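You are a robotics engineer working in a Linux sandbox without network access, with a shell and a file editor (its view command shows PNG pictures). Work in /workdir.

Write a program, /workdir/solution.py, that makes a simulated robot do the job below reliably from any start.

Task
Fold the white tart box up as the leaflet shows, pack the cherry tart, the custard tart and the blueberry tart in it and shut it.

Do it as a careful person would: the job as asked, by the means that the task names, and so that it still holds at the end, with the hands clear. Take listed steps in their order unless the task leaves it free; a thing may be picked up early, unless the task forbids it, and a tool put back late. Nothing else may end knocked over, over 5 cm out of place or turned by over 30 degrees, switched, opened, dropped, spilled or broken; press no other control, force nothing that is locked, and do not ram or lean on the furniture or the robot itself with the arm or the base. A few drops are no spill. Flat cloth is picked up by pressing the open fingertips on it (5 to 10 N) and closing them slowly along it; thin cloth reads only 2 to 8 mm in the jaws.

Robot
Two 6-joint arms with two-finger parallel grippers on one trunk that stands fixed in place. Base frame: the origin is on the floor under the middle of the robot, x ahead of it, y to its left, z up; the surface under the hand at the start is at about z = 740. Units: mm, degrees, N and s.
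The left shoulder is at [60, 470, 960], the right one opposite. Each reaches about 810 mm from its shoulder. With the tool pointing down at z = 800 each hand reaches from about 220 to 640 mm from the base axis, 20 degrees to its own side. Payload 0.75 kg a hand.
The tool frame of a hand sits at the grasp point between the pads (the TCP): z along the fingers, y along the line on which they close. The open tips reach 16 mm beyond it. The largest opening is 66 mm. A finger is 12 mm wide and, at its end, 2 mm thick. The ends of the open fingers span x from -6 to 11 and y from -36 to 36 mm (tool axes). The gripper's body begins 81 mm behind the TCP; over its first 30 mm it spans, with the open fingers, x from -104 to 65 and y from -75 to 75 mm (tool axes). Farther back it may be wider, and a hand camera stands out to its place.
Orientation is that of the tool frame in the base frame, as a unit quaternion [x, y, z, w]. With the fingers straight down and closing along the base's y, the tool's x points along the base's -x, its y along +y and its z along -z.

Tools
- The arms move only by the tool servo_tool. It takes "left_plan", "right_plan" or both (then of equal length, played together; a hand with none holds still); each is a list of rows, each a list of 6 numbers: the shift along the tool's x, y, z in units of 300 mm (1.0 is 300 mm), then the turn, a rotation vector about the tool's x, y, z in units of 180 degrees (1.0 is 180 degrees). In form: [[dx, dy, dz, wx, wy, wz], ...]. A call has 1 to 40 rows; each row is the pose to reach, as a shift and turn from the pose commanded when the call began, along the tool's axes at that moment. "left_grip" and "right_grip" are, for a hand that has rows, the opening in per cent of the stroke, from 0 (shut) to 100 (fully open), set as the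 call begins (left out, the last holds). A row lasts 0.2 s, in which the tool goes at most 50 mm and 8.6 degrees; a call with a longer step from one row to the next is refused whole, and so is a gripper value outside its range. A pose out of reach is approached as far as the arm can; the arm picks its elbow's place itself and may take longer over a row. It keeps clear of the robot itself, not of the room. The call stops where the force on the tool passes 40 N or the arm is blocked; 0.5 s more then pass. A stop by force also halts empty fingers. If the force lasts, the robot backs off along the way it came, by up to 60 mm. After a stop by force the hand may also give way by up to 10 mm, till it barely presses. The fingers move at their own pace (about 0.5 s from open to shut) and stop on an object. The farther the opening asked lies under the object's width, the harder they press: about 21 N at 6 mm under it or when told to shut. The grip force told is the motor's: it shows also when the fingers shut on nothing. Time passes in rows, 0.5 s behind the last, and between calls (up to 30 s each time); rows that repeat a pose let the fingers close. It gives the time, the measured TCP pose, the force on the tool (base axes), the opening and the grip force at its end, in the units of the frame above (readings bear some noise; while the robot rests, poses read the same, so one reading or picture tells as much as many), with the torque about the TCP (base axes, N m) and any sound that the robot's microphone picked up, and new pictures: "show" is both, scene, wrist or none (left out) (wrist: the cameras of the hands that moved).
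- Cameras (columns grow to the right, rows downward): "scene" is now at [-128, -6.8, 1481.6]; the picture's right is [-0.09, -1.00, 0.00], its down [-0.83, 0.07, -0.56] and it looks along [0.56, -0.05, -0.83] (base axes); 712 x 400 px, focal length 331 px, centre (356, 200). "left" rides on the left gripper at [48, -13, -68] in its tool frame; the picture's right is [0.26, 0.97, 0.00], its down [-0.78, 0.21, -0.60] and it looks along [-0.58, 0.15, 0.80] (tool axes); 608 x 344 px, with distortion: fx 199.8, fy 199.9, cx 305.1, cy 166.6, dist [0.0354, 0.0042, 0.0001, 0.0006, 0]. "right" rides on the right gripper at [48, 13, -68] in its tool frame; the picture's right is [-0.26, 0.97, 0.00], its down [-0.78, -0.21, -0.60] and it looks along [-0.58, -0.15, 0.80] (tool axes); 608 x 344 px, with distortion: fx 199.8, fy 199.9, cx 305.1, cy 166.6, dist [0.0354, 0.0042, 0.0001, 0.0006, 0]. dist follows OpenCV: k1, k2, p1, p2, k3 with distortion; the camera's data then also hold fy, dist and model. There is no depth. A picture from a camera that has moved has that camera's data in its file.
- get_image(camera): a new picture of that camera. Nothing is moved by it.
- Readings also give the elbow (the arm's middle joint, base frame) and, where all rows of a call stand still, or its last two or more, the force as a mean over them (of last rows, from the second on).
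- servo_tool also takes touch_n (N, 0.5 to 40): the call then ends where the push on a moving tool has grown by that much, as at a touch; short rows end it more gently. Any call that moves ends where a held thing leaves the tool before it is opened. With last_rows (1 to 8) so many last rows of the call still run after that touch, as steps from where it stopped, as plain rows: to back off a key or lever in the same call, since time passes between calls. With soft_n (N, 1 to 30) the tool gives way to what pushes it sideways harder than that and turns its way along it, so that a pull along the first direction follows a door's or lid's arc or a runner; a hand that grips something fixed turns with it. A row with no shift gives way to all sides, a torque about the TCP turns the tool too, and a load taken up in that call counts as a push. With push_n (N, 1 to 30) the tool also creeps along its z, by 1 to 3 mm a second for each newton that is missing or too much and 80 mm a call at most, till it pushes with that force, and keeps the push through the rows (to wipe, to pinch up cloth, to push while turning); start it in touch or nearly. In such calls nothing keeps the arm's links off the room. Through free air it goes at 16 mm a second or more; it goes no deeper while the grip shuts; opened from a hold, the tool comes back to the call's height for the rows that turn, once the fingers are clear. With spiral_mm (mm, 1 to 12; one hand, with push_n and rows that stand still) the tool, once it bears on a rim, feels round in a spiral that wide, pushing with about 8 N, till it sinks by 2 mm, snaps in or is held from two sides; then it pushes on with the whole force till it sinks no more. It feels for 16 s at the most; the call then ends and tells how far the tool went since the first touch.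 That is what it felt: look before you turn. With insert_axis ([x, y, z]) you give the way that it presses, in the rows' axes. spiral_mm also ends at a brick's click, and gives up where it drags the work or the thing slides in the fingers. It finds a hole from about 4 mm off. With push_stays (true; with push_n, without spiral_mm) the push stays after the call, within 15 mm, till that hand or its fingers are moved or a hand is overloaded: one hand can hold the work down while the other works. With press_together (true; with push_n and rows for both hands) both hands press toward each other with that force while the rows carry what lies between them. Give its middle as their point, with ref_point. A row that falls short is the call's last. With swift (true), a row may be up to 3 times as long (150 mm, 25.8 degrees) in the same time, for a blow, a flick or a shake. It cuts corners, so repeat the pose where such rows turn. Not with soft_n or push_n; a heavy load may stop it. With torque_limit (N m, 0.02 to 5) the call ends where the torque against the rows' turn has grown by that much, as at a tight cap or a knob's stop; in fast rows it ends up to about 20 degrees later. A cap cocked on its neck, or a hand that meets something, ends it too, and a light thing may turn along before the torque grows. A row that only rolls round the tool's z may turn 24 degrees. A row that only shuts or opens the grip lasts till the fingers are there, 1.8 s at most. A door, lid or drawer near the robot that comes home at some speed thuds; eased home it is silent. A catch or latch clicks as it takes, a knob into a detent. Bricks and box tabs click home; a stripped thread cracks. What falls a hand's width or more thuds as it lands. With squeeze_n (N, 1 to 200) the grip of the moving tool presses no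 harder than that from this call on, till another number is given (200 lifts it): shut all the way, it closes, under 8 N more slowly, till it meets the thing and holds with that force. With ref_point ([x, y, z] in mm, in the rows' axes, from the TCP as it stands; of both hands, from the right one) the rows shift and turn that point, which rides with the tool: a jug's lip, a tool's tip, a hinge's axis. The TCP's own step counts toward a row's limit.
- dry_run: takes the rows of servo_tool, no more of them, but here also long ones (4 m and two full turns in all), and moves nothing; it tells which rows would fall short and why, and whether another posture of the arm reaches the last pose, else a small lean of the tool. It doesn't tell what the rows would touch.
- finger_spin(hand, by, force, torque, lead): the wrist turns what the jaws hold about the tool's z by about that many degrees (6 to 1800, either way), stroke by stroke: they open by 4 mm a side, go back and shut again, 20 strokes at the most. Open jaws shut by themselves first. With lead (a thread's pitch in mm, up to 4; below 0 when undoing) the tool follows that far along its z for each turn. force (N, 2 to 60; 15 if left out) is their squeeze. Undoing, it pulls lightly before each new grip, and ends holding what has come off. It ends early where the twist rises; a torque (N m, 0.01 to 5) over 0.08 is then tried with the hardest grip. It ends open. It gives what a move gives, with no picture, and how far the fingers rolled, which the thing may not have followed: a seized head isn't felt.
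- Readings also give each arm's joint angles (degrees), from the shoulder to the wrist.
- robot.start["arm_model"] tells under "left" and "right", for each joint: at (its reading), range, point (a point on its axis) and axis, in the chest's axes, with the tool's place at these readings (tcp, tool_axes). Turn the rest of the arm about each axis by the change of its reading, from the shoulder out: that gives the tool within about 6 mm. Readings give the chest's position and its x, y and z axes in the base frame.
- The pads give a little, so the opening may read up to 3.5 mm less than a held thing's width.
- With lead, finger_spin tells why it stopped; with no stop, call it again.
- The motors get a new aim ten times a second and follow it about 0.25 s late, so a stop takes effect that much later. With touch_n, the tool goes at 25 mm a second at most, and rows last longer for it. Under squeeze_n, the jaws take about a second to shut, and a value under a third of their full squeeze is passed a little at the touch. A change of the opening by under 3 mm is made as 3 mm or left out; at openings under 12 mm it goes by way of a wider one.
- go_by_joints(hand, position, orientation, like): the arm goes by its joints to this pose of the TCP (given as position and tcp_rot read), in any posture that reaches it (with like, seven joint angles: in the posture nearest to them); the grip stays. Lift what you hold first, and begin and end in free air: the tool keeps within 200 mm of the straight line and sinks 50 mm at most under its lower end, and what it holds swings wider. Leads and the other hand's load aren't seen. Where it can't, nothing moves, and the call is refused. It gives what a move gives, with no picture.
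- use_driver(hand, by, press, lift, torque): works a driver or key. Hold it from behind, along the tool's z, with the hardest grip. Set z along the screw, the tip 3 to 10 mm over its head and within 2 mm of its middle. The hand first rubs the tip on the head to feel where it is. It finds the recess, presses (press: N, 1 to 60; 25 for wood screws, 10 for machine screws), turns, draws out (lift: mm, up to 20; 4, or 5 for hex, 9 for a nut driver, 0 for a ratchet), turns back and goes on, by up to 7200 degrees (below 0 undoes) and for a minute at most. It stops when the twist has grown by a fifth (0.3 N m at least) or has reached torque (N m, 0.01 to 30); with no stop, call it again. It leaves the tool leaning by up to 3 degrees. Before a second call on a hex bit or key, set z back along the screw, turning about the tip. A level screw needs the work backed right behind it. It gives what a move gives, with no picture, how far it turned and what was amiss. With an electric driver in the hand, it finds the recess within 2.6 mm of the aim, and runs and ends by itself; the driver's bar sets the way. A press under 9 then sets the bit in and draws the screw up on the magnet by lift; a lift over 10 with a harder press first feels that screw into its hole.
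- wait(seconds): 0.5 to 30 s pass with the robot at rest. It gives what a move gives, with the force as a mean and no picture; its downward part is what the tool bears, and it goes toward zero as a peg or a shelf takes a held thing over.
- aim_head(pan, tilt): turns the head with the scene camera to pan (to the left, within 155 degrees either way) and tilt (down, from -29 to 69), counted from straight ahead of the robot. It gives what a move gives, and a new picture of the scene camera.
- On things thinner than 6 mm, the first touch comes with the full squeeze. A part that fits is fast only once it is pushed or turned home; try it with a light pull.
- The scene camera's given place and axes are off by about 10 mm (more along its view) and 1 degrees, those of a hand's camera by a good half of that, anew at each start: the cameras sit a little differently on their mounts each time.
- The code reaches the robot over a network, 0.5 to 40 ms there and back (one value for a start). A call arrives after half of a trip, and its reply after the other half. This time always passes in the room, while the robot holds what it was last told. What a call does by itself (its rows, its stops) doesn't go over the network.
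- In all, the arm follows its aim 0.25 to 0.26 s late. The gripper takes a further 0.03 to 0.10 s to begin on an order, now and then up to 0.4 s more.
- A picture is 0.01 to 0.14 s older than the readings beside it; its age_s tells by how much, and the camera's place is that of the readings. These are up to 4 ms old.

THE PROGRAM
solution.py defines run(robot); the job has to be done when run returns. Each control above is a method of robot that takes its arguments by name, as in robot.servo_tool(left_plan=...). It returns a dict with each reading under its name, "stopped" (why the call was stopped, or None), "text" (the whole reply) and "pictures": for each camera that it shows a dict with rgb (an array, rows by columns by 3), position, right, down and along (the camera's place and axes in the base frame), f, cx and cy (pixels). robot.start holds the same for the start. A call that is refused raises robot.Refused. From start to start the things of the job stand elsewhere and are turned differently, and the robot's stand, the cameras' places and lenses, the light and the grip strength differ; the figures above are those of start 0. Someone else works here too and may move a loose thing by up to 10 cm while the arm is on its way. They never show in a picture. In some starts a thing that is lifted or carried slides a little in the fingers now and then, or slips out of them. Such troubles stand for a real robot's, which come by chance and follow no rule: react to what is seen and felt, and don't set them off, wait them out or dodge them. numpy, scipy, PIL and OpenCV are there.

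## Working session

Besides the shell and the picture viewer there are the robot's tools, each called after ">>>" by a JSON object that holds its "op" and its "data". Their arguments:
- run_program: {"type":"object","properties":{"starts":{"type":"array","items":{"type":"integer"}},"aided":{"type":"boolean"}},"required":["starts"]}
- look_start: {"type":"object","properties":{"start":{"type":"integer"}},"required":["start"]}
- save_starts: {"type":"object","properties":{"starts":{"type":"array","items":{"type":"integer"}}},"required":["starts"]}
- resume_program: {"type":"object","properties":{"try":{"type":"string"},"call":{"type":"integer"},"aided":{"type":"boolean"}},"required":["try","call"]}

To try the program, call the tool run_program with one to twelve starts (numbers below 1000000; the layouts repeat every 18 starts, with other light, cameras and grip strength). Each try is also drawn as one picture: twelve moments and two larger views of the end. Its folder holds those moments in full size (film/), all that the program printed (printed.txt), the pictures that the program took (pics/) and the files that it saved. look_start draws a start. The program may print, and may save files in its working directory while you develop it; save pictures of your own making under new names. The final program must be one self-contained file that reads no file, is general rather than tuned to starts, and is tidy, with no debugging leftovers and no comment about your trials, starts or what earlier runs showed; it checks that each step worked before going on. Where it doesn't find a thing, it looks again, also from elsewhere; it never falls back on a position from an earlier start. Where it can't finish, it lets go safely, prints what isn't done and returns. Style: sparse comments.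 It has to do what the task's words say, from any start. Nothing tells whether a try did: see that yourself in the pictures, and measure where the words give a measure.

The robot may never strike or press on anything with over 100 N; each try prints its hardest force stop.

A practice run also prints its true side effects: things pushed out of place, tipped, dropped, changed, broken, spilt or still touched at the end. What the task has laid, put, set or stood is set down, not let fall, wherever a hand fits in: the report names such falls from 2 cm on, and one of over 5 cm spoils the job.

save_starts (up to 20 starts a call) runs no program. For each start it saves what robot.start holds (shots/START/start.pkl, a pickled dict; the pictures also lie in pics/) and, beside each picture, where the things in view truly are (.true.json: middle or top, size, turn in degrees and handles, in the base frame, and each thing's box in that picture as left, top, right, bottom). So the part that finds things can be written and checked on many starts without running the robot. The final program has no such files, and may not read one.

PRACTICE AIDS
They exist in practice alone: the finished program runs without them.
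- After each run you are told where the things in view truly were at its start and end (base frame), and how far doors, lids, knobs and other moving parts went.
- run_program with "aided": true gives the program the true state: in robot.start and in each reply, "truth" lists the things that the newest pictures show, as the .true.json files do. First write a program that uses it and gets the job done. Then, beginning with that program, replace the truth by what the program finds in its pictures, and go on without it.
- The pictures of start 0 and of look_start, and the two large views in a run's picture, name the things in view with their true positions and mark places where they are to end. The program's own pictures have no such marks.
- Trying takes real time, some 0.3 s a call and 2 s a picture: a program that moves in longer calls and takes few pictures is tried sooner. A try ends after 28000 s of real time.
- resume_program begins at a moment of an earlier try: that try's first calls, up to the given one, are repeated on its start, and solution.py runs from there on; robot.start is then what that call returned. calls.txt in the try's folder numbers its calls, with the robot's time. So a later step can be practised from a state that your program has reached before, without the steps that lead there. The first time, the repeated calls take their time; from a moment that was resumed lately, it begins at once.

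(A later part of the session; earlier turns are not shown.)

```bash
cd /workdir && cmp solution.py work/final_v2.py && echo same; wc -l solution.py src/*; ls runs | tail -15; cat runs/085_start106/printed.txt | tail -60
```

```text
same
  2122 solution.py
   418 src/a_base.py
    91 src/b_box.py
   400 src/c_see.py
   327 src/d_plan.py
    40 src/dev.py
   882 src/e_job.py
     4 src/f_run.py
     1 src/s.py
    83 src/x1.py
  4368 total
084_start88
084_start90
084_start91
085_start100
085_start101
085_start102
085_start103
085_start104
085_start105
085_start106
085_start107
085_start96
085_start97
085_start98
085_start99
make room: the tarts are in the way
set the custard tart aside: a hand finds no room for its work
make room: the tarts are in the way
set the custard tart aside: a hand finds no room for its work
make room: the tarts are in the way
set the custard tart aside: a hand finds no room for its work
make room: the tarts are in the way
set the custard tart aside: a hand finds no room for its work
make room: the tarts are in the way
set the custard tart aside: a hand finds no room for its work
make room: the tarts are in the way
set the custard tart aside: a hand finds no room for its work
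make room: the tarts are in the way
fold the far side: no room can be made for the next step
set the custard tart aside: a hand finds no room for its work
make room: the tarts are in the way
set the custard tart aside: a hand finds no room for its work
make room: the tarts are in the way
set the custard tart aside: a hand finds no room for its work
make room: the tarts are in the way
set the custard tart aside: a hand finds no room for its work
make room: the tarts are in the way
set the custard tart aside: a hand finds no room for its work
make room: the tarts are in the way
set the custard tart aside: a hand finds no room for its work
make room: the tarts are in the way
set the custard tart aside: a hand finds no room for its work
make room: the tarts are in the way
fold the far side: no room can be made for the next step
set the custard tart aside: a hand finds no room for its work
make room: the tarts are in the way
set the custard tart aside: a hand finds no room for its work
make room: the tarts are in the way
set the custard tart aside: a hand finds no room for its work
make room: the tarts are in the way
set the custard tart aside: a hand finds no room for its work
make room: the tarts are in the way
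set the custard tart aside: a hand finds no room for its work
make room: the tarts are in the way
set the custard tart aside: a hand finds no room for its work
make room: the tarts are in the way
set the custard tart aside: a hand finds no room for its work
make room: the tarts are in the way
fold the far side: no room can be made for the next step
set the custard tart aside: a hand finds no room for its work
make room: the tarts are in the way
set the custard tart aside: a hand finds no room for its work
make room: the tarts are in the way
set the custard tart aside: a hand finds no room for its work
make room: the tarts are in the way
set the custard tart aside: a hand finds no room for its work
make room: the tarts are in the way
set the custard tart aside: a hand finds no room for its work
make room: the tarts are in the way
set the custard tart aside: a hand finds no room for its work
make room: the tarts are in the way
set the custard tart aside: a hand finds no room for its work
make room: the tarts are in the way
fold the far side: no room can be made for the next step
Not done: fold the box, pack the tarts, shut the box (could not fold the far side).
```

```bash
cd /workdir && cat src/e_job.py
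```

```text
# ---------------------------------------------------------------- moving the tarts and the box

PAD = TIP - [0, 0, 8]
JAWS = np.array([[(-13, -OPEN / 2, -78), (13, OPEN / 2, TIP[2])]])
SPOTS = [[-38, -26, 0], [32, -26, 0], [0, 28, 0]] + [[x, y, 0] for x in (-44, 0, 40) for y in (-38, 0, 38)]
BENCH, FRONT_BENCH = (435, -15, -82), (395, -30, -80)
EAR_IN = 74
SIDES_UP = {'far side': 90, 'far front ear': -36, 'far back ear': -36, 'near side': 90}
LATER = [Box(flat_pose(*BENCH), SIDES_UP), Box(flat_pose(*FRONT_BENCH), {**SIDES_UP, 'near front ear': 90})]
PLACES = [(x, y, yaw) for x in range(395, 456, 20) for y in (-45, -30, -15, 0, 20, 40, 60, 80)
          for yaw in (-88, -82, -76, -70)]
RUN_UP = np.array([[200, -25, 0], [345, -25, 0], [345, 25, 0], [200, 25, 0]])  # where the right hand comes in low


def stretch(P):
    return np.min([norm(P - shoulder(hand)[:2], axis=-1) for hand in SIGN], 0)


def shared(spot):
    return all(norm(spot - shoulder(hand)[:2]) < 650 for hand in SIGN)


class Carrier(Looker):
    def __init__(self, robot):
        super().__init__(robot)
        self.stuck = set()  # tarts that no hand can set aside for now

    def see_to(self, what, done, action, guesses=(), tries=5):
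        """Repeat an action until a look shows that it has worked. By what it has felt, the action may give
        narrower guesses for that look."""
        for attempt in range(tries):
            if done():
                return
            try:
                felt = action(attempt)
            except Failed as trouble:
                print('%s: %s' % (what, trouble))
                self.clear_hands()
                felt = None
            self.look(*felt or guesses)
        if not done():
            raise Failed('could not ' + what)

    def grasps(self, hand, kind, centre, height, axis=UP):
        """Poses with the pads across a tart's rim, at each slant and spin of the hand, and the room that each has."""
        def room(T):
            if block_gap(JAWS, tf(inv(T), self.things([kind]))) < 0:
                return -999
            return self.ease(hand, [shift(0, 0, 68) @ T, T], OPEN - 3, [kind])

        if abs(axis[2]) > .9:
            turns = [bearing(shoulder(hand)[:2] - centre) + np.array(sorted(range(-90, 91, 15), key=abs))]
        else:
            turns = [[bearing(axis)], [bearing(-axis)]]
        return [best([flat_pose(*centre + 5 * axis[:2], turn) @ place(ry(slant) @ DOWN @ rz(spin), height * UP, PAD)
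                      for turn in some], room)
                for some in turns for slant in (8, 16, 24, 33, 42) for spin in (180, 0)]

    def pad_height(self, centre, tilt):
        inside = abs(tf(inv(self.box.base), [*centre, TABLE])[:2]).max() < 80
        return np.interp(tilt, [11, 34, 66, 97, 180], [13, 21, 22, 26, 9]) + CARD * inside

    def ways(self, kind, start, axis=UP):
        """A function that gives, for a goal, the hand and its two poses to take a tart there, and their room.
        A tart that has fallen over is set down so that it tips back."""
        picks = {hand: self.grasps(hand, kind, start, self.pad_height(start, tilt_of(axis)), axis) for hand in SIGN}
        limit = np.interp(tilt_of(axis), [0, 66, 180], [11, 34, 97])

        def way(goal):
            found, level = [(None, -999)], self.pad_height(goal, 0)
            for hand in [hand for hand in picks if max(room for _, room in picks[hand]) > -27]:
                for (pick, first), (put, second) in product(picks[hand], self.grasps(hand, kind, goal, level)):
                    tilt = tilt_of(put[:3, :3] @ pick[:3, :3].T @ axis)
                    awkward = tilt_of(-pick[:3, 2]) + tilt_of(-put[:3, 2]) + 4 * max(0, tilt + 11 - limit)
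                    if tilt < limit:
                        put = shift(0, 0, self.pad_height(goal, tilt) - level) @ put
                        found.append(((hand, pick, put), min(0, first, second) - awkward / 12))
            return max(found, key=lambda way: way[1])
        return way

    def move_tart(self, kind, choose):
        """Carry a tart by the way that `choose` picks, if it is still in its place as the hand comes down."""
        def in_place():
            self.check_tart(hand, kind)
            return kind not in self.unsure and norm(self.tarts[kind] - start) < 14 and self.axes[kind] @ axis > .95

        for _ in range(4):
            start, axis = self.tarts[kind], self.axes[kind]
            hand, pick, put = need(choose(self.ways(kind, start, axis)))
            self.retreat(OTHER[hand])
            self.hover(hand, pick, 75, grip=OPEN, squeeze_n=200)
            if in_place():
                start, pick = self.tarts[kind], shift(*self.tarts[kind] - start, 0) @ pick
                self.go(hand, shift(0, 0, 26 + 20 * (axis[2] < .9)) @ pick)
                self.settle(hand)
                if in_place():
                    self.carry(kind, hand, pick, put)
                    return self.check_tart(hand, kind)
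            if kind in self.unsure or self.packed(kind):
                break
        raise Failed('the %s tart is not where it seemed to be' % kind)

    def carry(self, kind, hand, pick, put):
        """Take a tart softly by its sides and set it down."""
        arm, base = self.arm[hand], self.box.base
        held = lambda: 35 < arm.width < 57
        self.go(hand, pick, step=8)
        self.unsure.add(kind)
        self.go(hand, pick, grip=30, squeeze_n=3, hold=8)
        if not held():
            self.set_down(hand, pick, 0)
            raise Failed('the fingers have missed the %s tart' % kind)
        del self.tarts[kind]
        passing = np.linspace(tf(pick, PAD), tf(put, PAD), 40)
        height = 70 if norm(self.things(())[:, None, :2] - passing[:, :2], axis=2).min() < 45 else 30
        try:
            self.hover(hand, put, height, carrying=True)
            if height > 30:
                self.box_at(self.follow(base, [self.view('scene')], ())[1].base)
            if not held():
                raise Failed('the %s tart has slipped out of the fingers' % kind)
            if apart(base, self.box.base, (0, 0, 0))[0] > 8:
                raise NoRoom('the box has moved')
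            self.set_down(hand, put)
        except Failed as trouble:
            if held() and 'left the tool' not in str(trouble):
                self.hover(hand, pick, height, carrying=True)
                self.set_down(hand, pick)
            raise
        finally:
            self.tarts[kind] = tf(arm.goal, PAD)[:2]

    def set_down(self, hand, T, above=24):
        if above:
            self.go(hand, shift(0, 0, above) @ T, carrying=True)
            self.settle(hand)
            self.go(hand, T, step=8, carrying=True)
        self.go(hand, T, grip=OPEN - 3, squeeze_n=200, hold=2)
        self.rise(hand, 90)

    def clearance(self, boxes, passing=()):
        """How far each cell of the table is from the ground that some boxes and the work on them take up."""
        ground = [outline for box in [*boxes, *passing] for outline in box.corners()]
        ground += [tf(box.base, RUN_UP) for box in boxes if box.angle['near front ear'] > EAR_IN > box.angle['front']]
        return self.room.grid.distance(self.room.grid.paint(ground))

    def stuck_gap(self, *ground):
        return min([self.room.grid.read(self.clearance(*ground), self.tarts[kind])[0] - 37 for kind in self.stuck],
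                   default=99)

    def free_spots(self, kind, clearance):
        """Places on the table for a tart, the nearest first."""
        grid, start = self.room.grid, self.tarts[kind]
        free = ((clearance > 48) & (self.room.edge > 38) & (self.room.obstacle > 65) & (stretch(grid.points) < 655)
                & (grid.points[..., 0] > 285) & (grid.points[..., 1] < 330))
        for other in set(self.tarts) - {kind}:
            free &= norm(grid.points - self.tarts[other], axis=2) > 63
        spots = grid.points[free]
        while len(spots):
            spot = spots[(norm(spots - start, axis=1) + 2 * np.maximum(stretch(spots) - 600, 0)).argmin()]
            spots = spots[norm(spots - spot, axis=1) > 25]
            yield spot

    def set_aside(self, kind, *clearances):
        """Put a tart on free ground, or where the other hand can take it over."""
        def choose(way):
            rate = lambda spot: way(spot)[1] + 8
            found = best([spot for some in clearances for spot in islice(self.free_spots(kind, some), 12)], rate)
            if found[1] < -27 and not shared(self.tarts[kind]):
                found = best(islice(filter(shared, self.free_spots(kind, self.clearance([self.box]))), 12), rate)
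            return way(need(found))

        self.move_tart(kind, choose)

    def clear_way(self, route):
        """Set aside the tarts that lie in the way of the box, or that its walls would put out of reach."""
        def in_the_way(kind):
            least, present = (self.room.grid.read(some, self.tarts[kind]) for some in (now, self.clearance([self.box])))
            near = least < (min(29, present - 4) if kind in self.stuck else 38)
            return (near or self.axes[kind][2] < .9) and not self.packed(kind)

        boxes = [Box(base, self.box.angle) for base in route]
        now = self.clearance(boxes[-1:], boxes)
        early = self.box.angle['far side'] > 70 > self.box.angle['near side']
        remote = {kind for kind, centre in self.tarts.items() if early and stretch(centre) > 662}
        for _ in range(9):
            blocking = list(filter(in_the_way, self.tarts))
            if not (blocking or remote):
                return
            kind = min(blocking or remote, key=lambda kind: self.tarts[kind][1])
            remote.discard(kind)
            self.clear_hands()
            try:
                self.set_aside(kind, self.clearance(boxes[-1:] + LATER, boxes), now)
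            except Failed as trouble:
                print('set the %s tart aside: %s' % (kind, trouble))
                if blocking and isinstance(trouble, NoRoom):
                    self.stuck.add(kind)
                    break
            self.find_tarts()
        raise Failed('the tarts are in the way')

    def pack(self, kind):
        """Put a tart in the box, or nearer to it if no hand gets it there in one go."""
        def choose(way):
            others = [centre for other, centre in self.tarts.items() if other != kind]
            goal = best(tf(self.box.base, SPOTS)[:, :2], lambda spot: norm(others - spot, axis=1).min() - 58)[0]
            found = way(goal)
            if found[1] < -20:
                spots = sorted(self.free_spots(kind, self.clearance([self.box])), key=lambda spot: norm(spot - goal))
                relay, room = best(spots[:25], lambda spot: min(way(spot)[1] + 12, self.ways(kind, spot)(goal)[1] + 18))
                return way(relay) if room > found[1] + 18 else found
            return found

        if self.axes[kind][2] < .9:
            self.set_aside(kind, self.clearance([self.box]))
        else:
            self.move_tart(kind, choose)

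    def pick_rooms(self, kind):
        centre, axis = self.tarts[kind], self.axes[kind]
        height = self.pad_height(centre, tilt_of(axis))
        yield max(room for hand in SIGN for _, room in self.grasps(hand, kind, centre, height, axis)) + 10

    def pack_tarts(self):
        for _ in range(14):
            self.find_tarts()
            left = [kind for kind in TARTS if not self.packed(kind)]
            if not left:
                return
            cramped = False
            try:
                self.pack(left[0])
            except Failed as trouble:
                print('pack the %s tart: %s' % (left[0], trouble))
                cramped = isinstance(trouble, NoRoom)
            self.clear_hands()
            self.look()
            if cramped:
                self.bring(partial(self.pick_rooms, left[0]))
        raise Failed('could not pack the %s tart' % left[0])

    def drag(self, route):
        """Press on the flat box with the open fingertips and draw it along."""
        hand, arm = 'left', self.arm['left']
        spots = [place(rz(spin) @ DOWN, [x, y, CARD])
                 for y in (0, -50) for x in (-60, 0, 50) for spin in (0, 180, 90, 270)]
        spot = need(best(spots, lambda T: self.ease(hand, [base @ T for base in route[::4]], 50)))
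        T = self.approach(hand, spot, grip=50)
        self.go(hand, shift(0, 0, 6) @ T)
        self.settle(hand)
        self.go(hand, T, press=8, rows=3)
        self.go(hand, route[-1] @ spot, step=10, turn=3)
        self.insist(hand)
        arm.goal = arm.pose
        self.go(hand, shift(0, 0, 4) @ arm.goal, press=0)
        self.rise(hand, 90)

    def slide(self, route):
        """Take the box by its far side and slide it along."""
        hand = 'left'
        side = Box(np.eye(4), self.box.angle).frames()['far side']
        grasps = [place(ry(lean) @ DOWN @ rz(spin), tf(side, [x, 108.5, CARD / 2]))
                  for lean in (0, -10, 10, -20, -30) for x in (-30, -55, 0, 30) for spin in (0, 180)]
        grasp = need(best(grasps, lambda T: min(self.ease(hand, [base @ T for base in route[::4]], 40, CREASES),
                                                self.ease(hand, [route[0] @ T], 40, ['far side']))))
        T = self.approach(hand, grasp, 90, grip=40)
        self.go(hand, T)
        self.settle(hand, 1.5)
        self.go(hand, T, grip=0, squeeze_n=16, hold=4, free=False)
        try:
            self.go(hand, *[shift(0, 0, 1.5) @ base @ grasp for base in route[1:]], step=15, turn=4)
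            self.settle(hand, 2)
        finally:
            self.box_at(min(route, key=lambda base: sum(apart(base @ grasp, self.arm[hand].pose))))
        self.go(hand, route[-1] @ grasp, grip=30, hold=2, free=False)
        self.rise(hand, 90)

    def route(self, goal):
        """Poses of the box on its way to a goal, near the robot and clear of the leaflet."""
        def at(t, dip, power):
            x, y, _ = (start + (goal - start) * t)[:3, 3]
            return flat_pose(x - dip * sin(180 * t), y, yaw_of(start) + turn * t ** power)

        def room(route):
            rooms = [min(self.gap_at(base), self.room.support(base[:2, 3]) - 55, base[0, 3] - min(335, start[0, 3]))
                     for base in route[2:]]
            passing = self.stuck_gap([], [Box(base, self.box.angle) for base in route])
            return min(*rooms, 3 * (passing - min(0, self.stuck_gap([self.box]))) + 12)

        start = self.box.base
        turn = wrap(yaw_of(goal) - yaw_of(start))
        dips = [1.4 * abs(turn), .7 * abs(turn), 0, 40]
        return best([[at(t, dip, power) for t in np.linspace(0, 1, 17)] for dip in dips for power in (.6, 1, 2, 4)],
                    room)[0]

    def gap_at(self, base):
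        return self.room.gap(Box(base, self.box.angle).rims()) - 18

    def room_at(self, base, rooms):
        """The least of the rooms that a step would have with the box elsewhere, and no tart or other hand about."""
        box = self.box
< truncated lines 305-586 >
...nd, 'near %s ear' % end]

        def rooms():
            yield from self.hold_rooms(OTHER[hand], *holder)
            yield from (self.ear_grasp(hand, ear)[1] + 6 for ear in ears if self.box.angle[ear] < EAR_IN)

        def action(_):
            self.bring(rooms, bench)
            self.hold(OTHER[hand], *holder, width=50 * (end == 'back'))
            if self.twist_ear(hand, ear):
                self.box.angle[ear] = 87.
                return [span(ear, 64, 108)]

        for ear in ears:
            self.see_to('fold the ' + ear, lambda: self.box.angle[ear] > EAR_IN, action, [span(ear, -52, 108)])
        self.clear_hands()

    def at_front(self, turn, finger, x, z, slant, width=0):
        """The right hand with its jaws along the box; finger 1 is the one ahead, -1 the one behind."""
        return self.box.base @ place(ry(slant) @ DOWN @ rz(turn), [x, 0, z], fingertip(-finger * np.sign(turn), width))

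    def curling_turn(self):
        return best((90, -90), lambda turn: self.ease('right', [
            self.at_front(turn, 1, 215, 4, 45), self.at_front(turn, -1, 91, 41, 0, 40),
            self.at_front(turn, -1, 91, 2, 0, 30)], 30, CREASES))

    def raise_front(self, turn):
        """Stand the front wall up, with one finger behind it and the other over the inner wall."""
        hand, angle = 'right', self.box.angle
        lead, trail = partial(self.at_front, turn, 1), partial(self.at_front, turn, -1)
        stroke = lambda *path: self.go(hand, *[lead(x, z, 45) for x, z in path], step=6, free=False)
        if angle['front'] > 30 and angle['top'] + angle['inner'] > 70:
            self.go(hand, self.approach(hand, inv(self.box.base) @ trail(150, 50, 45, 46), 110, grip=46), step=15)
            return self.jaws_at(turn, (116, 27, 45, 46), (103, 34, 45, 46), (88, 36, 45, 46), (88, 40, 45, 32))
        if angle['front'] < 15:
            self.go(hand, self.approach(hand, inv(self.box.base) @ lead(216, 3.5, 45), grip=0), step=15)
            self.settle(hand)
            stroke((191, 3.5))
            stroke((187, 17), (180, 32), (167, 48))
        else:
            self.approach(hand, inv(self.box.base) @ lead(200, 20, 45), 130, grip=0)
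            stroke((200, 20))
        stroke((165, 4), (143, 3))
        stroke((140, 14), (133, 28), (122, 40), (110, 48), (100, 51))
        self.jaws_at(turn, (103, 55, 45, 13), (101, 52, 45, 28))
        for x, z in ((76, 70), (70, 64), (67, 56), (70, 57)):
            self.go(hand, lead(x, z, 45, 28), step=5, free=False)

    def jaws_at(self, turn, *steps):
        """Lead the right hand's outer fingertip along the front wall: x, z, slant and opening for each step."""
        for x, z, slant, width in steps:
            T = self.at_front(turn, -1, x, z, slant, width)
            self.go('right', T, grip=width, step=8, turn=4, rows=3, free=False)

    def curl_front(self, turn):
        """Curl the front wall up and the inner wall over and down."""
        hand, trail, jaws = 'right', partial(self.at_front, turn, -1), partial(self.jaws_at, turn)
        self.raise_front(turn)
        # The narrow top of the wall is creased first, or the inner wall would take all of the bending.
        jaws((88, 44, 45, 22), (87, 46, 45, 16))
        for force in (8, 14, 19):
            self.go(hand, trail(87, 46, 45, 16), press=force, at=fingertip(-np.sign(turn), 16), rows=3, hold=2)
        self.wait(4)
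        self.go(hand, trail(89, 46, 45, 16), press=0, rows=3, free=False)
        jaws((92, 40, 40, 26), (95, 33, 22, 38), (94, 25, 0, 42))

    def seat_tabs(self, turn):
        """Squeeze the foot of the double wall, which brings the tabs over their slots, and pull it down."""
        hand, trail, jaws = 'right', partial(self.at_front, turn, -1), partial(self.jaws_at, turn)
        jaws((93, 15, 0, 35), (92, 9, 0, 30), (92, 7, 0, 23), (92, 7, 0, 16), (92, 8, 0, 10))
        self.go(hand, trail(91, 9, 0, 9), grip=0, rows=3, hold=3, free=False)
        for force in (8, 14, 20, 26):
            if self.clicks < 2:
                self.go(hand, trail(91, 6, 0, 9), press=force, rows=3, hold=2)
        self.go(hand, trail(91, 8, 0, 9), press=0, rows=3, free=False)
        jaws((95, 9, 0, 20))
        self.go(hand, trail(95, 90, 0, 20), free=False)
        self.box.angle.update(LOCKED)

    def press_top(self):
        self.clear_hands()
        self.hold('right', 86, 20, 55, OPEN)
        for force in (22, 27, 30):
            if self.clicks < 2:
                self.go('right', self.arm['right'].goal, press=force, rows=4, hold=3)
        self.clear_hands()

    def lock_front(self):
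        def rooms():
            yield self.room.support(tf(self.box.base, [92, 0, 0])) - 33
            yield from self.hold_rooms('left', -50, 30)
            yield self.curling_turn()[1]

        def action(attempt):
            curled = self.box.angle['inner'] > 85
            if curled and attempt % 2:
                return self.press_top()
            if attempt > 1 and not curled:
                self.raise_inner()
            self.bring(rooms)
            self.hold('left', -50, 30, width=30)
            turn = need(self.curling_turn())
            if curled:
                T = self.approach('right', inv(self.box.base) @ self.at_front(turn, -1, 99, 25, 0, 42), grip=42)
                self.go('right', T, step=15)
            else:
                self.curl_front(turn)
            self.seat_tabs(turn)

        self.clicks = 0
        self.see_to('lock the front wall', lambda: self.clicks > 1, action, [FRONT_STATES], 8)
        self.box.angle.update(LOCKED)
        self.clear_hands()


# ---------------------------------------------------------------- the lid

SHUT = {'back': 88., 'lid': 93., 'flap': 86.}
TUCKED_OR_NOT = ([Hidden(lid=lid, flap=92) for lid in (81, 85, 89)]
                 + [{'lid': lid, 'flap': flap} for lid in (77, 81, 85, 89) for flap in (52, 40, 25, 10)])
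LID_STATES = [[Hidden(SHUT)] + [{'back': back, 'lid': lid, 'flap': flap} for back in range(34, 89, 6)
                                for lid in range(0, 91, 6) for flap in (56, 10)],
              [Hidden({'near wing': 91})] + span('near wing', 0, 24),
              [Hidden({'far wing': 91})] + span('far wing', 0, 24)]


class Job(Folder):
    def wing_held(self, side, lean, slip, angle):
        """The left hand on a wing while the lid is swung up about the back wall's crease."""
        hinge = self.box.crease('back')
        turn = lambda a: hinge @ pose(rx(a)) @ inv(hinge) @ self.box.base
        wing = Box(np.eye(4), {**self.box.angle, 'back': 0}).frames()['far wing' if side > 0 else 'near wing']
        p = tf(turn(angle), tf(wing, [-204, 104 * side, CARD / 2]))
        return place(turn(angle - slip * angle / 55)[:3, :3] @ ry(-lean) @ DOWN @ rz(180), p)

    def wing_grasp(self):
        return best([(side, lean, slip) for lean, slip in ((35, 0), (35, 12), (25, 20)) for side in (1, -1)],
                    lambda way: self.ease('left', [self.wing_held(*way, a) for a in (0, 18, 36, 55)], 30, CREASES))

    def lift_lid(self):
        hand, way = 'left', need(self.wing_grasp())
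        held = lambda *angles: [self.wing_held(*way, a) for a in angles]
        now = self.box.angle['back']
        self.go(hand, self.approach(hand, inv(self.box.base) @ held(now)[0], grip=30), step=15)
        self.settle(hand, 1.5)
        self.go(hand, *held(now), grip=0, squeeze_n=14, hold=3)
        self.go(hand, *held(*np.linspace(now, 55, 13)[1:]), free=False)
        self.wait(3)
        self.go(hand, *held(*np.linspace(55, 27, 6)[1:]), free=False)
        self.go(hand, *held(27), grip=26, hold=2, free=False)
        self.go(hand, self.arm[hand].goal @ shift(0, 0, -50))
        self.rise(hand, 150)

    def behind(self, x, z, tilt, width=OPEN):
        """The left hand from behind the box, its jaws one above the other and the upper fingertip at x, z."""
        return self.box.base @ place(ry(-tilt) @ DOWN @ rz(-90), [x, 0, z], fingertip(-1, width))

    def under_lid(self, radius, angle, tilt, width=OPEN):
        """The same with the fingertip under the lid, which is in line with the back wall."""
        x, z = -89 - radius * cos(angle) - 3 * sin(angle), 1.5 + radius * sin(angle) - 3 * cos(angle)
        return self.behind(x, z, tilt, width)

    def raise_back(self):
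        hand, under, now = 'left', self.under_lid, self.box.angle['back']
        self.go(hand, self.approach(hand, inv(self.box.base) @ under(255, now - 5, 60, 0), 150 + 2 * now, grip=0))
        self.settle(hand, 2)
        self.go(hand, under(203, now - 5, 60, 0), under(203, max(now, 30), 60, 0), under(203, 45, 65, 0), step=12)
        self.go(hand, under(195, 60, 70), grip=OPEN, step=12)
        self.go(hand, under(100, 66, 70), step=12)
        self.go(hand, under(92, 80, 70), under(92, 95, 70), step=6)
        self.wait(4)
        self.go(hand, *[under(100, a, 72) for a in (80, 65, 55)], under(135, 42, 75), step=10)
        self.go(hand, under(150, 36, 75), self.behind(-300, 110, 75), step=12)
        self.box.angle['back'] = 42.

    def lid_rooms(self):
        yield from self.hold_rooms('right', 80, 45, 60)
        yield self.ease('left', [self.under_lid(255, 13, 60, 0), self.under_lid(195, 60, 70),
                                 self.behind(-300, 110, 75), self.under_lid(92, 95, 70)], OPEN, CREASES)
        yield self.wing_grasp()[1] if self.box.angle['back'] < 14 else self.tucking_turn()[1]

    def open_lid(self):
        def action(_):
            self.bring(self.lid_rooms)
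            self.hold('right', 30, 15)
            self.lift_lid() if self.box.angle['back'] < 14 else self.raise_back()

        self.clear_hands()
        self.see_to('raise the back wall', lambda: self.box.angle['back'] > 35, action, [span('back', 0, 56)], 6)
        self.clear_hands()

    def at_flap(self, turn, elevation, fold):
        """The right hand astride the flap's crease, one fingertip on the lid and one on the flap, and its opening."""
        def lid(u, v):
            return -89 + u * cos(elevation) - v * sin(elevation), 54.5 + u * sin(elevation) + v * cos(elevation)

        x, z = lid(168.4 + 32 * cos(fold) + 1.5 * sin(fold), 1.5 * cos(fold) - 32 * sin(fold))
        back, up = np.subtract(lid(143, 1.5), (x, z)) * [-1, 1]
        width = np.hypot(back, up)
        return self.at_front(turn, -1, x, z, max(25, deg(np.arctan2(up, back))), width), width

    def tucking_turn(self):
        return best((90, -90), lambda turn: self.ease('right', [self.at_flap(turn, *state)[0] for state in
                                                                ((42, 60), (20, 112), (12, 108))], 50, CREASES))

    def tip_lid(self):
        """The left hand tips the lid over and stays behind the box, while the right one pins it."""
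        under = partial(self.under_lid, width=54)
        self.hold('right', 83, 45, 57, 40)
        self.go('left', self.approach('left', inv(self.box.base) @ self.behind(-300, 110, 75), 200, grip=54))
        self.go('left', under(150, 36, 75), under(135, 42, 75), under(100, 55, 72), under(92, 70, 70),
                under(92, 90, 70), step=8)
        self.go('left', *[self.behind(-92 + 54 * cos(t), 44 + 54 * sin(t), t, 54) for t in (70, 60, 50, 40)], step=3)
        self.box.angle.update({'back': 90., 'lid': 56., 'near back ear': 90., 'far back ear': 90.})
        T = self.arm['right'].goal
        self.go('right', shift(0, 0, 4) @ T, press=0, rows=2)
        self.go('right', T @ shift(0, 0, -30), shift(0, 0, -25) @ T @ shift(0, 0, -90))
        self.rise('right', 190)
        self.look(span('lid', 40, 76), span('flap', 0, 80))

    def tuck_flap(self, turn):
        """The right hand bends the flap in and brings the lid down until the flap is behind the inner wall."""
        hand, fold = 'right', min(self.box.angle['flap'], 62)
        self.swing(hand, self.at_flap(turn, 42, fold)[0], grip=62)
        self.settle(hand, 1.5)
        for state in ((30, 62), (25, 80), (22, 97), (21, 118), (17, 118), (12, 112)):
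            T, width = self.at_flap(turn, *state)
            self.go(hand, T, grip=width, step=5, turn=4, rows=3, free=False)
        # Were the jaws opened first, the lid would rise and let the flap out.
        self.go(hand, self.at_front(turn, 1, 51, 82, 35, width), self.at_front(turn, 1, 51, 75, 20, width), free=False)
        self.go(hand, self.at_front(turn, 1, 51, 73, 20, 56), grip=56, rows=4, free=False)
        self.box.angle.update(back=88., lid=85., flap=92.)

    def tucked(self):
        return self.box.angle['back'] + self.box.angle['lid'] > 160 and self.box.angle['flap'] > 75

    def close_lid(self, attempt):
        if not self.tucked():
            self.bring(self.lid_rooms)
        turn = need(self.tucking_turn())
        on_lid = lambda z: self.at_front(turn, 1, 51, z, 20, 56)
        if self.tucked():
            self.approach('right', inv(self.box.base) @ on_lid(73), grip=56)
        else:
            self.tip_lid()
            self.tuck_flap(turn)
            self.look(TUCKED_OR_NOT)
        if self.tucked() or attempt > 1:
            self.go('right', on_lid(60), step=4, free=False)
            self.go('right', on_lid(55), press=8, at=fingertip(-np.sign(turn), 56), rows=4)
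            self.wait(10)
            self.box.angle.update(SHUT)
            if not self.parked('left'):
                self.go('left', self.arm['left'].goal @ shift(0, 0, -60), step=10)
            self.go('right', on_lid(62), press=0, rows=3)
        self.rise('right', 110 if self.tucked() else 200)
        self.clear_hands()
        self.wait(5)

    def is_shut(self):
        angle = self.box.angle
        return self.tucked() and angle['back'] + angle['lid'] > 175 and min(angle['near wing'], angle['far wing']) > 70

    def bench_rooms(self):
        yield self.lifting_stance('right', 'inner')[0][1]
        yield from self.crease_rooms('near side')

    def fold_box(self):
        self.get_bearings()
        self.crease('far side', 84)
        self.bring(self.bench_rooms)
        if self.surveys < 2:
            self.survey(6)
        self.crease('near side', 84)
        self.raise_inner()
        self.fold_ears('front')
        self.lock_front()
        self.fold_ears('back')
        for wing in ('far wing', 'near wing'):
            self.crease(wing, 83)
        self.crease('flap', 50)
        self.open_lid()

    def shut_box(self):
        self.see_to('shut the lid', self.is_shut, self.close_lid, LID_STATES, 4)

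    def do(self):
        stages = {'fold the box': self.fold_box, 'pack the tarts': self.pack_tarts, 'shut the box': self.shut_box}
        for i, stage in enumerate(stages.values()):
            try:
                stage()
            except Exception as trouble:
                print('Not done: %s (%s).' % (', '.join(list(stages)[i:]), trouble))
                with suppress(Exception):
                    self.clear_hands()
                return
        print('The box is folded, packed and shut.')
```

```bash
cd /workdir && sed -n 300,590p src/e_job.py
```

```text
        return self.room.gap(Box(base, self.box.angle).rims()) - 18

    def room_at(self, base, rooms):
        """The least of the rooms that a step would have with the box elsewhere, and no tart or other hand about."""
        box = self.box
        self.box, self.alone = Box(base, box.angle), True
        least = min(self.room.support(base[:2, 3]) - 50, self.stuck_gap([self.box]))
        for room in rooms():
            least = min(least, room)
            if least < -40:
                break
        self.box, self.alone = box, False
        return least

    def better_place(self, rooms, bench):
        """Where a step has more room than it has now, if it needs more."""
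        start = self.box.base
        here = self.room_at(start, rooms)
        if here > -8:
            return None
        if self.box.angle['far side'] < 70:
            shifts = [(x, y) for x in range(-120, 121, 20) for y in range(-160, 161, 20)]
            places = [shift(*d, 0) @ start for d in sorted(shifts, key=norm)]
        else:
            places = [flat_pose(*p) for p in sorted(PLACES, key=lambda p: norm(np.subtract(p, bench) * [1, 1, 3]))]
        goal, there = best([base for base in places if self.gap_at(base) > 0],
                           lambda base: self.room_at(base, rooms) - 4)
        return goal if there > here + 2 else None

    def bring(self, rooms, bench=BENCH):
        """Get the box to where a step has room, and the tarts out of its way."""
        self.stuck = set()
        for attempt in range(7):
            goal = self.better_place(rooms, bench) if attempt < 6 else None
            try:
                if goal is None:
                    self.clear_way([self.box.base])
                    if min(norm(self.box.base[:2, 3] - known[:2]) for known in self.calibration.places) > 160:
                        self.survey(6)
                    return
                self.find_tarts()
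                route = self.route(goal)
                self.clear_way(route)
                self.drag(route) if self.box.angle['far side'] < 70 else self.slide(route)
            except Failed as trouble:
                print('make room: %s' % trouble)
                self.clear_hands()
            self.look()
        raise Failed('no room can be made for the next step')


# ---------------------------------------------------------------- folding

def fingertip(side, width=OPEN):
    return TIP + [0, side * width / 2, 0]


class Stance:
    """Poses of a hand that rolls about its inner fingertip, which stands just behind a crease."""

    def __init__(self, box, name, along, flip, lean, inset):
        self.box, self.name, self.flip = box, name, flip
        self.foot = np.array([along, -inset, 0.])
        self.R = ry(lean) @ DOWN @ rz(90 - 90 * flip)
        self.floor = CARD

    def frame(self):
        return self.box.crease(self.name) @ shift(0, 0, -CARD / 2)

    def at(self, width):
        return fingertip(-self.flip, width)

    def pose(self, roll, width, height=CARD):
        return self.frame() @ place(rx(roll) @ self.R, self.foot + [0, 0, height + self.floor - CARD], self.at(width))

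    def settle_on(self, T, width):
        """Take the place where the fingertip has come to stand; gives the hand's roll there."""
        p = tf(inv(self.frame()) @ T, self.at(width))
        self.foot[:2], self.floor = p[:2], p[2]
        return deg(np.arcsin(self.flip * T[2, 1]))


STANDS = {'far side': (-45, -65, -15, 15, 45, 65), 'near side': (45, 65, 25, 0, -25, -50), 'far wing': (0, 30),
          'near wing': (0, -30), 'flap': (0, 30, -30), 'inner': (0, -20, 20, -50, 50)}
FRONT = ('front', 'top', 'inner')
FRONT_STATES = [LOCKED] + [{'front': a, 'top': share * a, 'inner': b}
                           for a in range(0, 61, 6) for share in (0, .6, 1) for b in (18, 36, 54, 70)]


class Folder(Carrier):
    def __init__(self, robot):
        super().__init__(robot)
        self.lifted, self.shallow = set(), set()

    def stance(self, hand, name, inset, rolls, spare=0):
        """How the hand best stands astride a crease, one fingertip `inset` behind it, and the room that it has."""
        def room(stance):
            outer = tf(stance.pose(0, OPEN), fingertip(stance.flip))
            poses = [stance.pose(0, OPEN, 90)] + [stance.pose(roll, width) for roll, width in rolls]
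            return min(2 * (self.room.support(outer) - 16), self.ease(hand, poses, OPEN, (name, 'inner')) + spare)

        return best([Stance(self.box, name, along, flip, lean, inset)
                     for lean in (0, 6, -6, 12, -12) for along in STANDS[name] for flip in (1, -1)], room)

    def lifting_stance(self, hand, name, slips=0):
        """After slips the hand stands closer to the crease, or more upright at the cost of some room."""
        reach, angle = (51, 40) if name == 'inner' else (length_of(name), 53)
        inset = 3.5 if slips % 2 else min(11, 62 - reach)
        rolls = [(-4, OPEN), (angle / 2, 60), (angle, 60)]
        return self.stance(hand, name, inset, rolls, 12 * (slips % 4 > 1)), reach, angle

    def folding_stance(self, hand, name):
        """The flap is folded to 120 degrees only, so that its spring holds the lid; all else to 154."""
        last, inset = (27, 12) if name == 'flap' else (48, (length_of(name) * sin(16) + CARD) / cos(48))
        if self.box.angle[name] >= 20:
            inset = min(inset, OPEN - 6 - length_of(name) * cos(self.box.angle[name]))
        return self.stance(hand, name, inset, [(0, OPEN), (last / 2, 30), (last, 12)]), inset, last

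    def crease_rooms(self, name):
        if self.box.angle[name] < 20:
            yield self.lifting_stance('left', name)[0][1]
        yield self.folding_stance('left', name)[0][1] + 10

    def stand(self, hand, stance, roll, width, force):
        self.approach(hand, inv(self.box.base) @ stance.pose(roll, width), 90, grip=width)
        self.go(hand, stance.pose(roll, width, 30), stance.pose(roll, width, 8), step=10)
        self.settle(hand)
        self.go(hand, stance.pose(roll, width, 3.5), press=force, rows=4, at=stance.at(width * .6))

    def roll_to(self, hand, stance, roll, width, brace=0, press=20, **options):
        """Roll about the pressed inner fingertip; brace takes part of the jaws' pull off that fingertip."""
        self.go(hand, stance.pose(roll, width), press=press, at=stance.at(width),
                push=-brace * stance.frame()[:2, 1], turn=4, rows=2, **options)

    def drop_edge(self, hand, stance):
        arm = self.arm[hand]
        roll = stance.settle_on(arm.pose, arm.width)
        widths = np.linspace(arm.width, OPEN, 2 + int((OPEN - arm.width) / 9))[1:]
        self.roll_to(hand, stance, roll, arm.width, press=12)
        for roll, width in [(roll, w) for w in widths] + [(3, OPEN)]:
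            self.roll_to(hand, stance, roll, width, press=10, grip=width)
        self.go(hand, stance.pose(3, OPEN, 10), press=0, rows=2)
        self.go(hand, stance.pose(0, OPEN, 80))

    def lift_edge(self, hand, name, attempt):
        """Raise a panel off the table: one fingertip pins the card behind the crease, the other presses on the
        panel's edge from outside and lifts it as the hand rolls."""
        arm, flat = self.arm[hand], self.box.angle[name] < 4
        found, reach, angle = self.lifting_stance(hand, name, attempt * flat)
        stance = need(found)
        width = reach - stance.foot[1] + 4
        self.stand(hand, stance, -4, width, 14)
        level = stance.settle_on(arm.pose, arm.width)
        heights = lambda: tf(arm.pose, [fingertip(stance.flip, arm.width), stance.at(arm.width)])[:, 2]
        ground, inner = heights()
        # Shift the load to the inner fingertip until the outer one barely touches the table.
        for level in level + np.arange(1, 8) * .45:
            self.roll_to(hand, stance, level, width)
            before, (outer, inner) = inner, heights()
            ground = min(ground, outer)
            if outer > ground + .3 and inner > before - .25:
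                break
        stance.settle_on(arm.pose, arm.width)
        self.roll_to(hand, stance, level, width - 4, 2, grip=reach - 10, squeeze_n=11 if flat else 7.5, hold=2)
        for roll in (level + .8, angle * .35, angle * .7, angle):
            if arm.width > reach - 6:
                self.roll_to(hand, stance, roll, arm.width - (roll > 5) * 2, 4)
        if arm.width > reach - 6 and arm.grip_force > 2.5:
            self.lifted.add(name)
        self.wait(3)
        self.drop_edge(hand, stance)

    def fold_over(self, hand, name):
        """Fold a raised panel: one fingertip pins the card behind the crease, the other closes on the panel and
        stands it up, and the hand rolls over with it."""
        arm, edge = self.arm[hand], length_of(name) * cos(self.box.angle[name])
        found, inset, last = self.folding_stance(hand, name)
        stance = need(found)
        self.stand(hand, stance, -1, OPEN, 16)
        stance.settle_on(arm.pose, arm.width)
        roll, stuck = -1.5, False
        for _ in range(14):
            if arm.width < inset * cos(roll) + 17:
                break
            if stuck and roll >= last:
                return self.drop_edge(hand, stance)
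            roll, aim = min(roll + 17 * stuck, last), arm.width - 7
            self.roll_to(hand, stance, roll, aim + 3 * stuck, 2, grip=aim, squeeze_n=12)
            stuck = arm.width > aim + 3.5 and arm.grip_force > 7
        self.roll_to(hand, stance, last, arm.width)
        if arm.width > 24:
            self.roll_to(hand, stance, last, arm.width / 2 + 4, grip=arm.width / 2 + 4)
        if name == 'flap':
            self.roll_to(hand, stance, last, inset * cos(last), grip=inset * cos(last), hold=3)
        else:
            self.roll_to(hand, stance, last, 3 + inset / 5, grip=0, squeeze_n=200 if 'side' in name else 14, hold=3)
            self.wait(5)
        self.roll_to(hand, stance, last, arm.width, press=9)
        for roll, width in ((last, arm.width + 9), (last / 2, inset + 14), (0, inset + 22)):
            self.roll_to(hand, stance, roll, width, press=9, grip=width)
        self.go(hand, stance.pose(0, width, 10), press=0, rows=2)
        self.go(hand, stance.pose(0, width + 16, 24), stance.pose(0, width + 16, 80), grip=width + 16)
        # From a low start the jaws can't reach far enough in to push a side's ears out of the way.
        self.shallow = {name} if 'side' in name and edge > 35 else set()

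    def crease(self, name, enough):
        """Fold a flat panel so far that it stays up."""
        def action(attempt):
            self.bring(partial(self.crease_rooms, name))
            if self.box.angle[name] < 20:
                self.lift_edge('left', name, attempt)
            else:
                self.fold_over('left', name)

        ears = [ear for ear in CREASES if PANELS[ear][0] == name]
        states = [{**state, **dict.fromkeys(ears, bent)} for state in span(name, 0, 108)
                  for bent in ((0, -36) if ears and state[name] > 70 else (0,))]
        self.see_to('fold the ' + name, lambda: self.box.angle[name] > enough and name not in self.shallow, action,
                    [states] + [span(ear, -52, 0) for ear in ears], 10)

    def raise_inner(self):
        """Make the inner wall stand off the table, so that a finger gets under it. The pictures may show too
        little of this, so it also counts that the jaws have held its edge on the way up."""
        def action(attempt):
            self.bring(lambda: [self.lifting_stance('right', 'inner')[0][1]])
            self.lift_edge('right', 'inner', attempt)

        raised = lambda: sum(self.box.angle[name] for name in FRONT)
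        self.lifted.discard('inner')
        self.clear_hands()
        self.see_to('raise the inner wall', lambda: raised() > 10 or 'inner' in self.lifted, action,
                    [span('inner', 0, 40)], 8)
        self.clear_hands()

    def holding(self, hand, x, slant, z=CARD):
        return place(ry(SIGN[hand] * slant) @ DOWN @ rz(180 * (hand == 'left')), [x, 0, z + 2])

    def hold_rooms(self, hand, x, slant, z=CARD):
        T = self.box.base @ self.holding(hand, x, slant, z)
        yield 2 * (self.room.support(tf(T, TIP)) - 18)
        yield self.ease(hand, [shift(0, 0, 60) @ T, T], 0, CREASES)

    def hold(self, hand, x, slant, z=CARD, width=0):
        """Pin the box to the table with the fingertips, the hand leaning away along it."""
        if not self.arm[hand].press:
            self.retreat(OTHER[hand])
            T = self.approach(hand, self.holding(hand, x, slant, z), grip=width)
            self.go(hand, shift(0, 0, 5) @ T)
            self.settle(hand, 1.5)
            self.go(hand, T, press=15, rows=4)

    def ear_held(self, name, grasp, angle):
        box, side = self.box, PANELS[name][0]
        upright = box.crease(side) @ pose(rx(90)) @ inv(PANELS[side][1]) @ PANELS[name][1]
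        return blend(box.crease(name), upright, min(1, abs(angle - box.angle[name]) / 30)) @ pose(rx(angle)) @ grasp

    def ear_grasp(self, hand, name):
        up = np.sign(self.box.crease(name)[2, 0])
        grasps = [place(rz(-up * slant) @ ry(-90 * up) @ rz(spin), [up * 11, 40 - slant / 8, 0])
                  for slant in (10, 20, 0, 30, -10, -20) for spin in (90, -90)]

        def room(grasp):
            poses = [self.ear_held(name, grasp, a) for a in np.linspace(self.box.angle[name], 150, 7)]
            return self.ease(hand, [shift(0, 0, 55) @ poses[0]] + poses, 20, (name, PANELS[name][0]))

        return best(grasps, room)

    def twist_ear(self, hand, name):
        """Take an ear by its faces and twist it round its upright crease; gives whether the jaws kept hold."""
        grasp = need(self.ear_grasp(hand, name))
        held = lambda *angles: [self.ear_held(name, grasp, a) for a in angles]
        self.approach(hand, inv(self.box.base) @ held(self.box.angle[name])[0], 90, grip=36)
        now = self.box.angle[name]
        self.go(hand, *held(now), step=15)
        self.settle(hand, 1.5)
        self.go(hand, *held(now), grip=0, squeeze_n=18, hold=4, free=False)
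        self.go(hand, *held(*np.linspace(now, 150, 20)[1:]), free=False)
        self.wait(4)
        kept = self.arm[hand].width > 1.2
        self.go(hand, *held(*np.linspace(150, 88, 8)[1:]), free=False)
        self.go(hand, *held(88), grip=24, hold=2, free=False)
        self.rise(hand, 90)
        return kept

    def fold_ears(self, end):
        hand, holder, bench = ('right', (-50, 30), FRONT_BENCH) if end == 'front' else ('left', (86, 30, 55), BENCH)
        ears = ['far %s ear' % end, 'near %s ear' % end]

        def rooms():
            yield from self.hold_rooms(OTHER[hand], *holder)
            yield from (self.ear_grasp(hand, ear)[1] + 6 for ear in ears if self.box.angle[ear] < EAR_IN)
```

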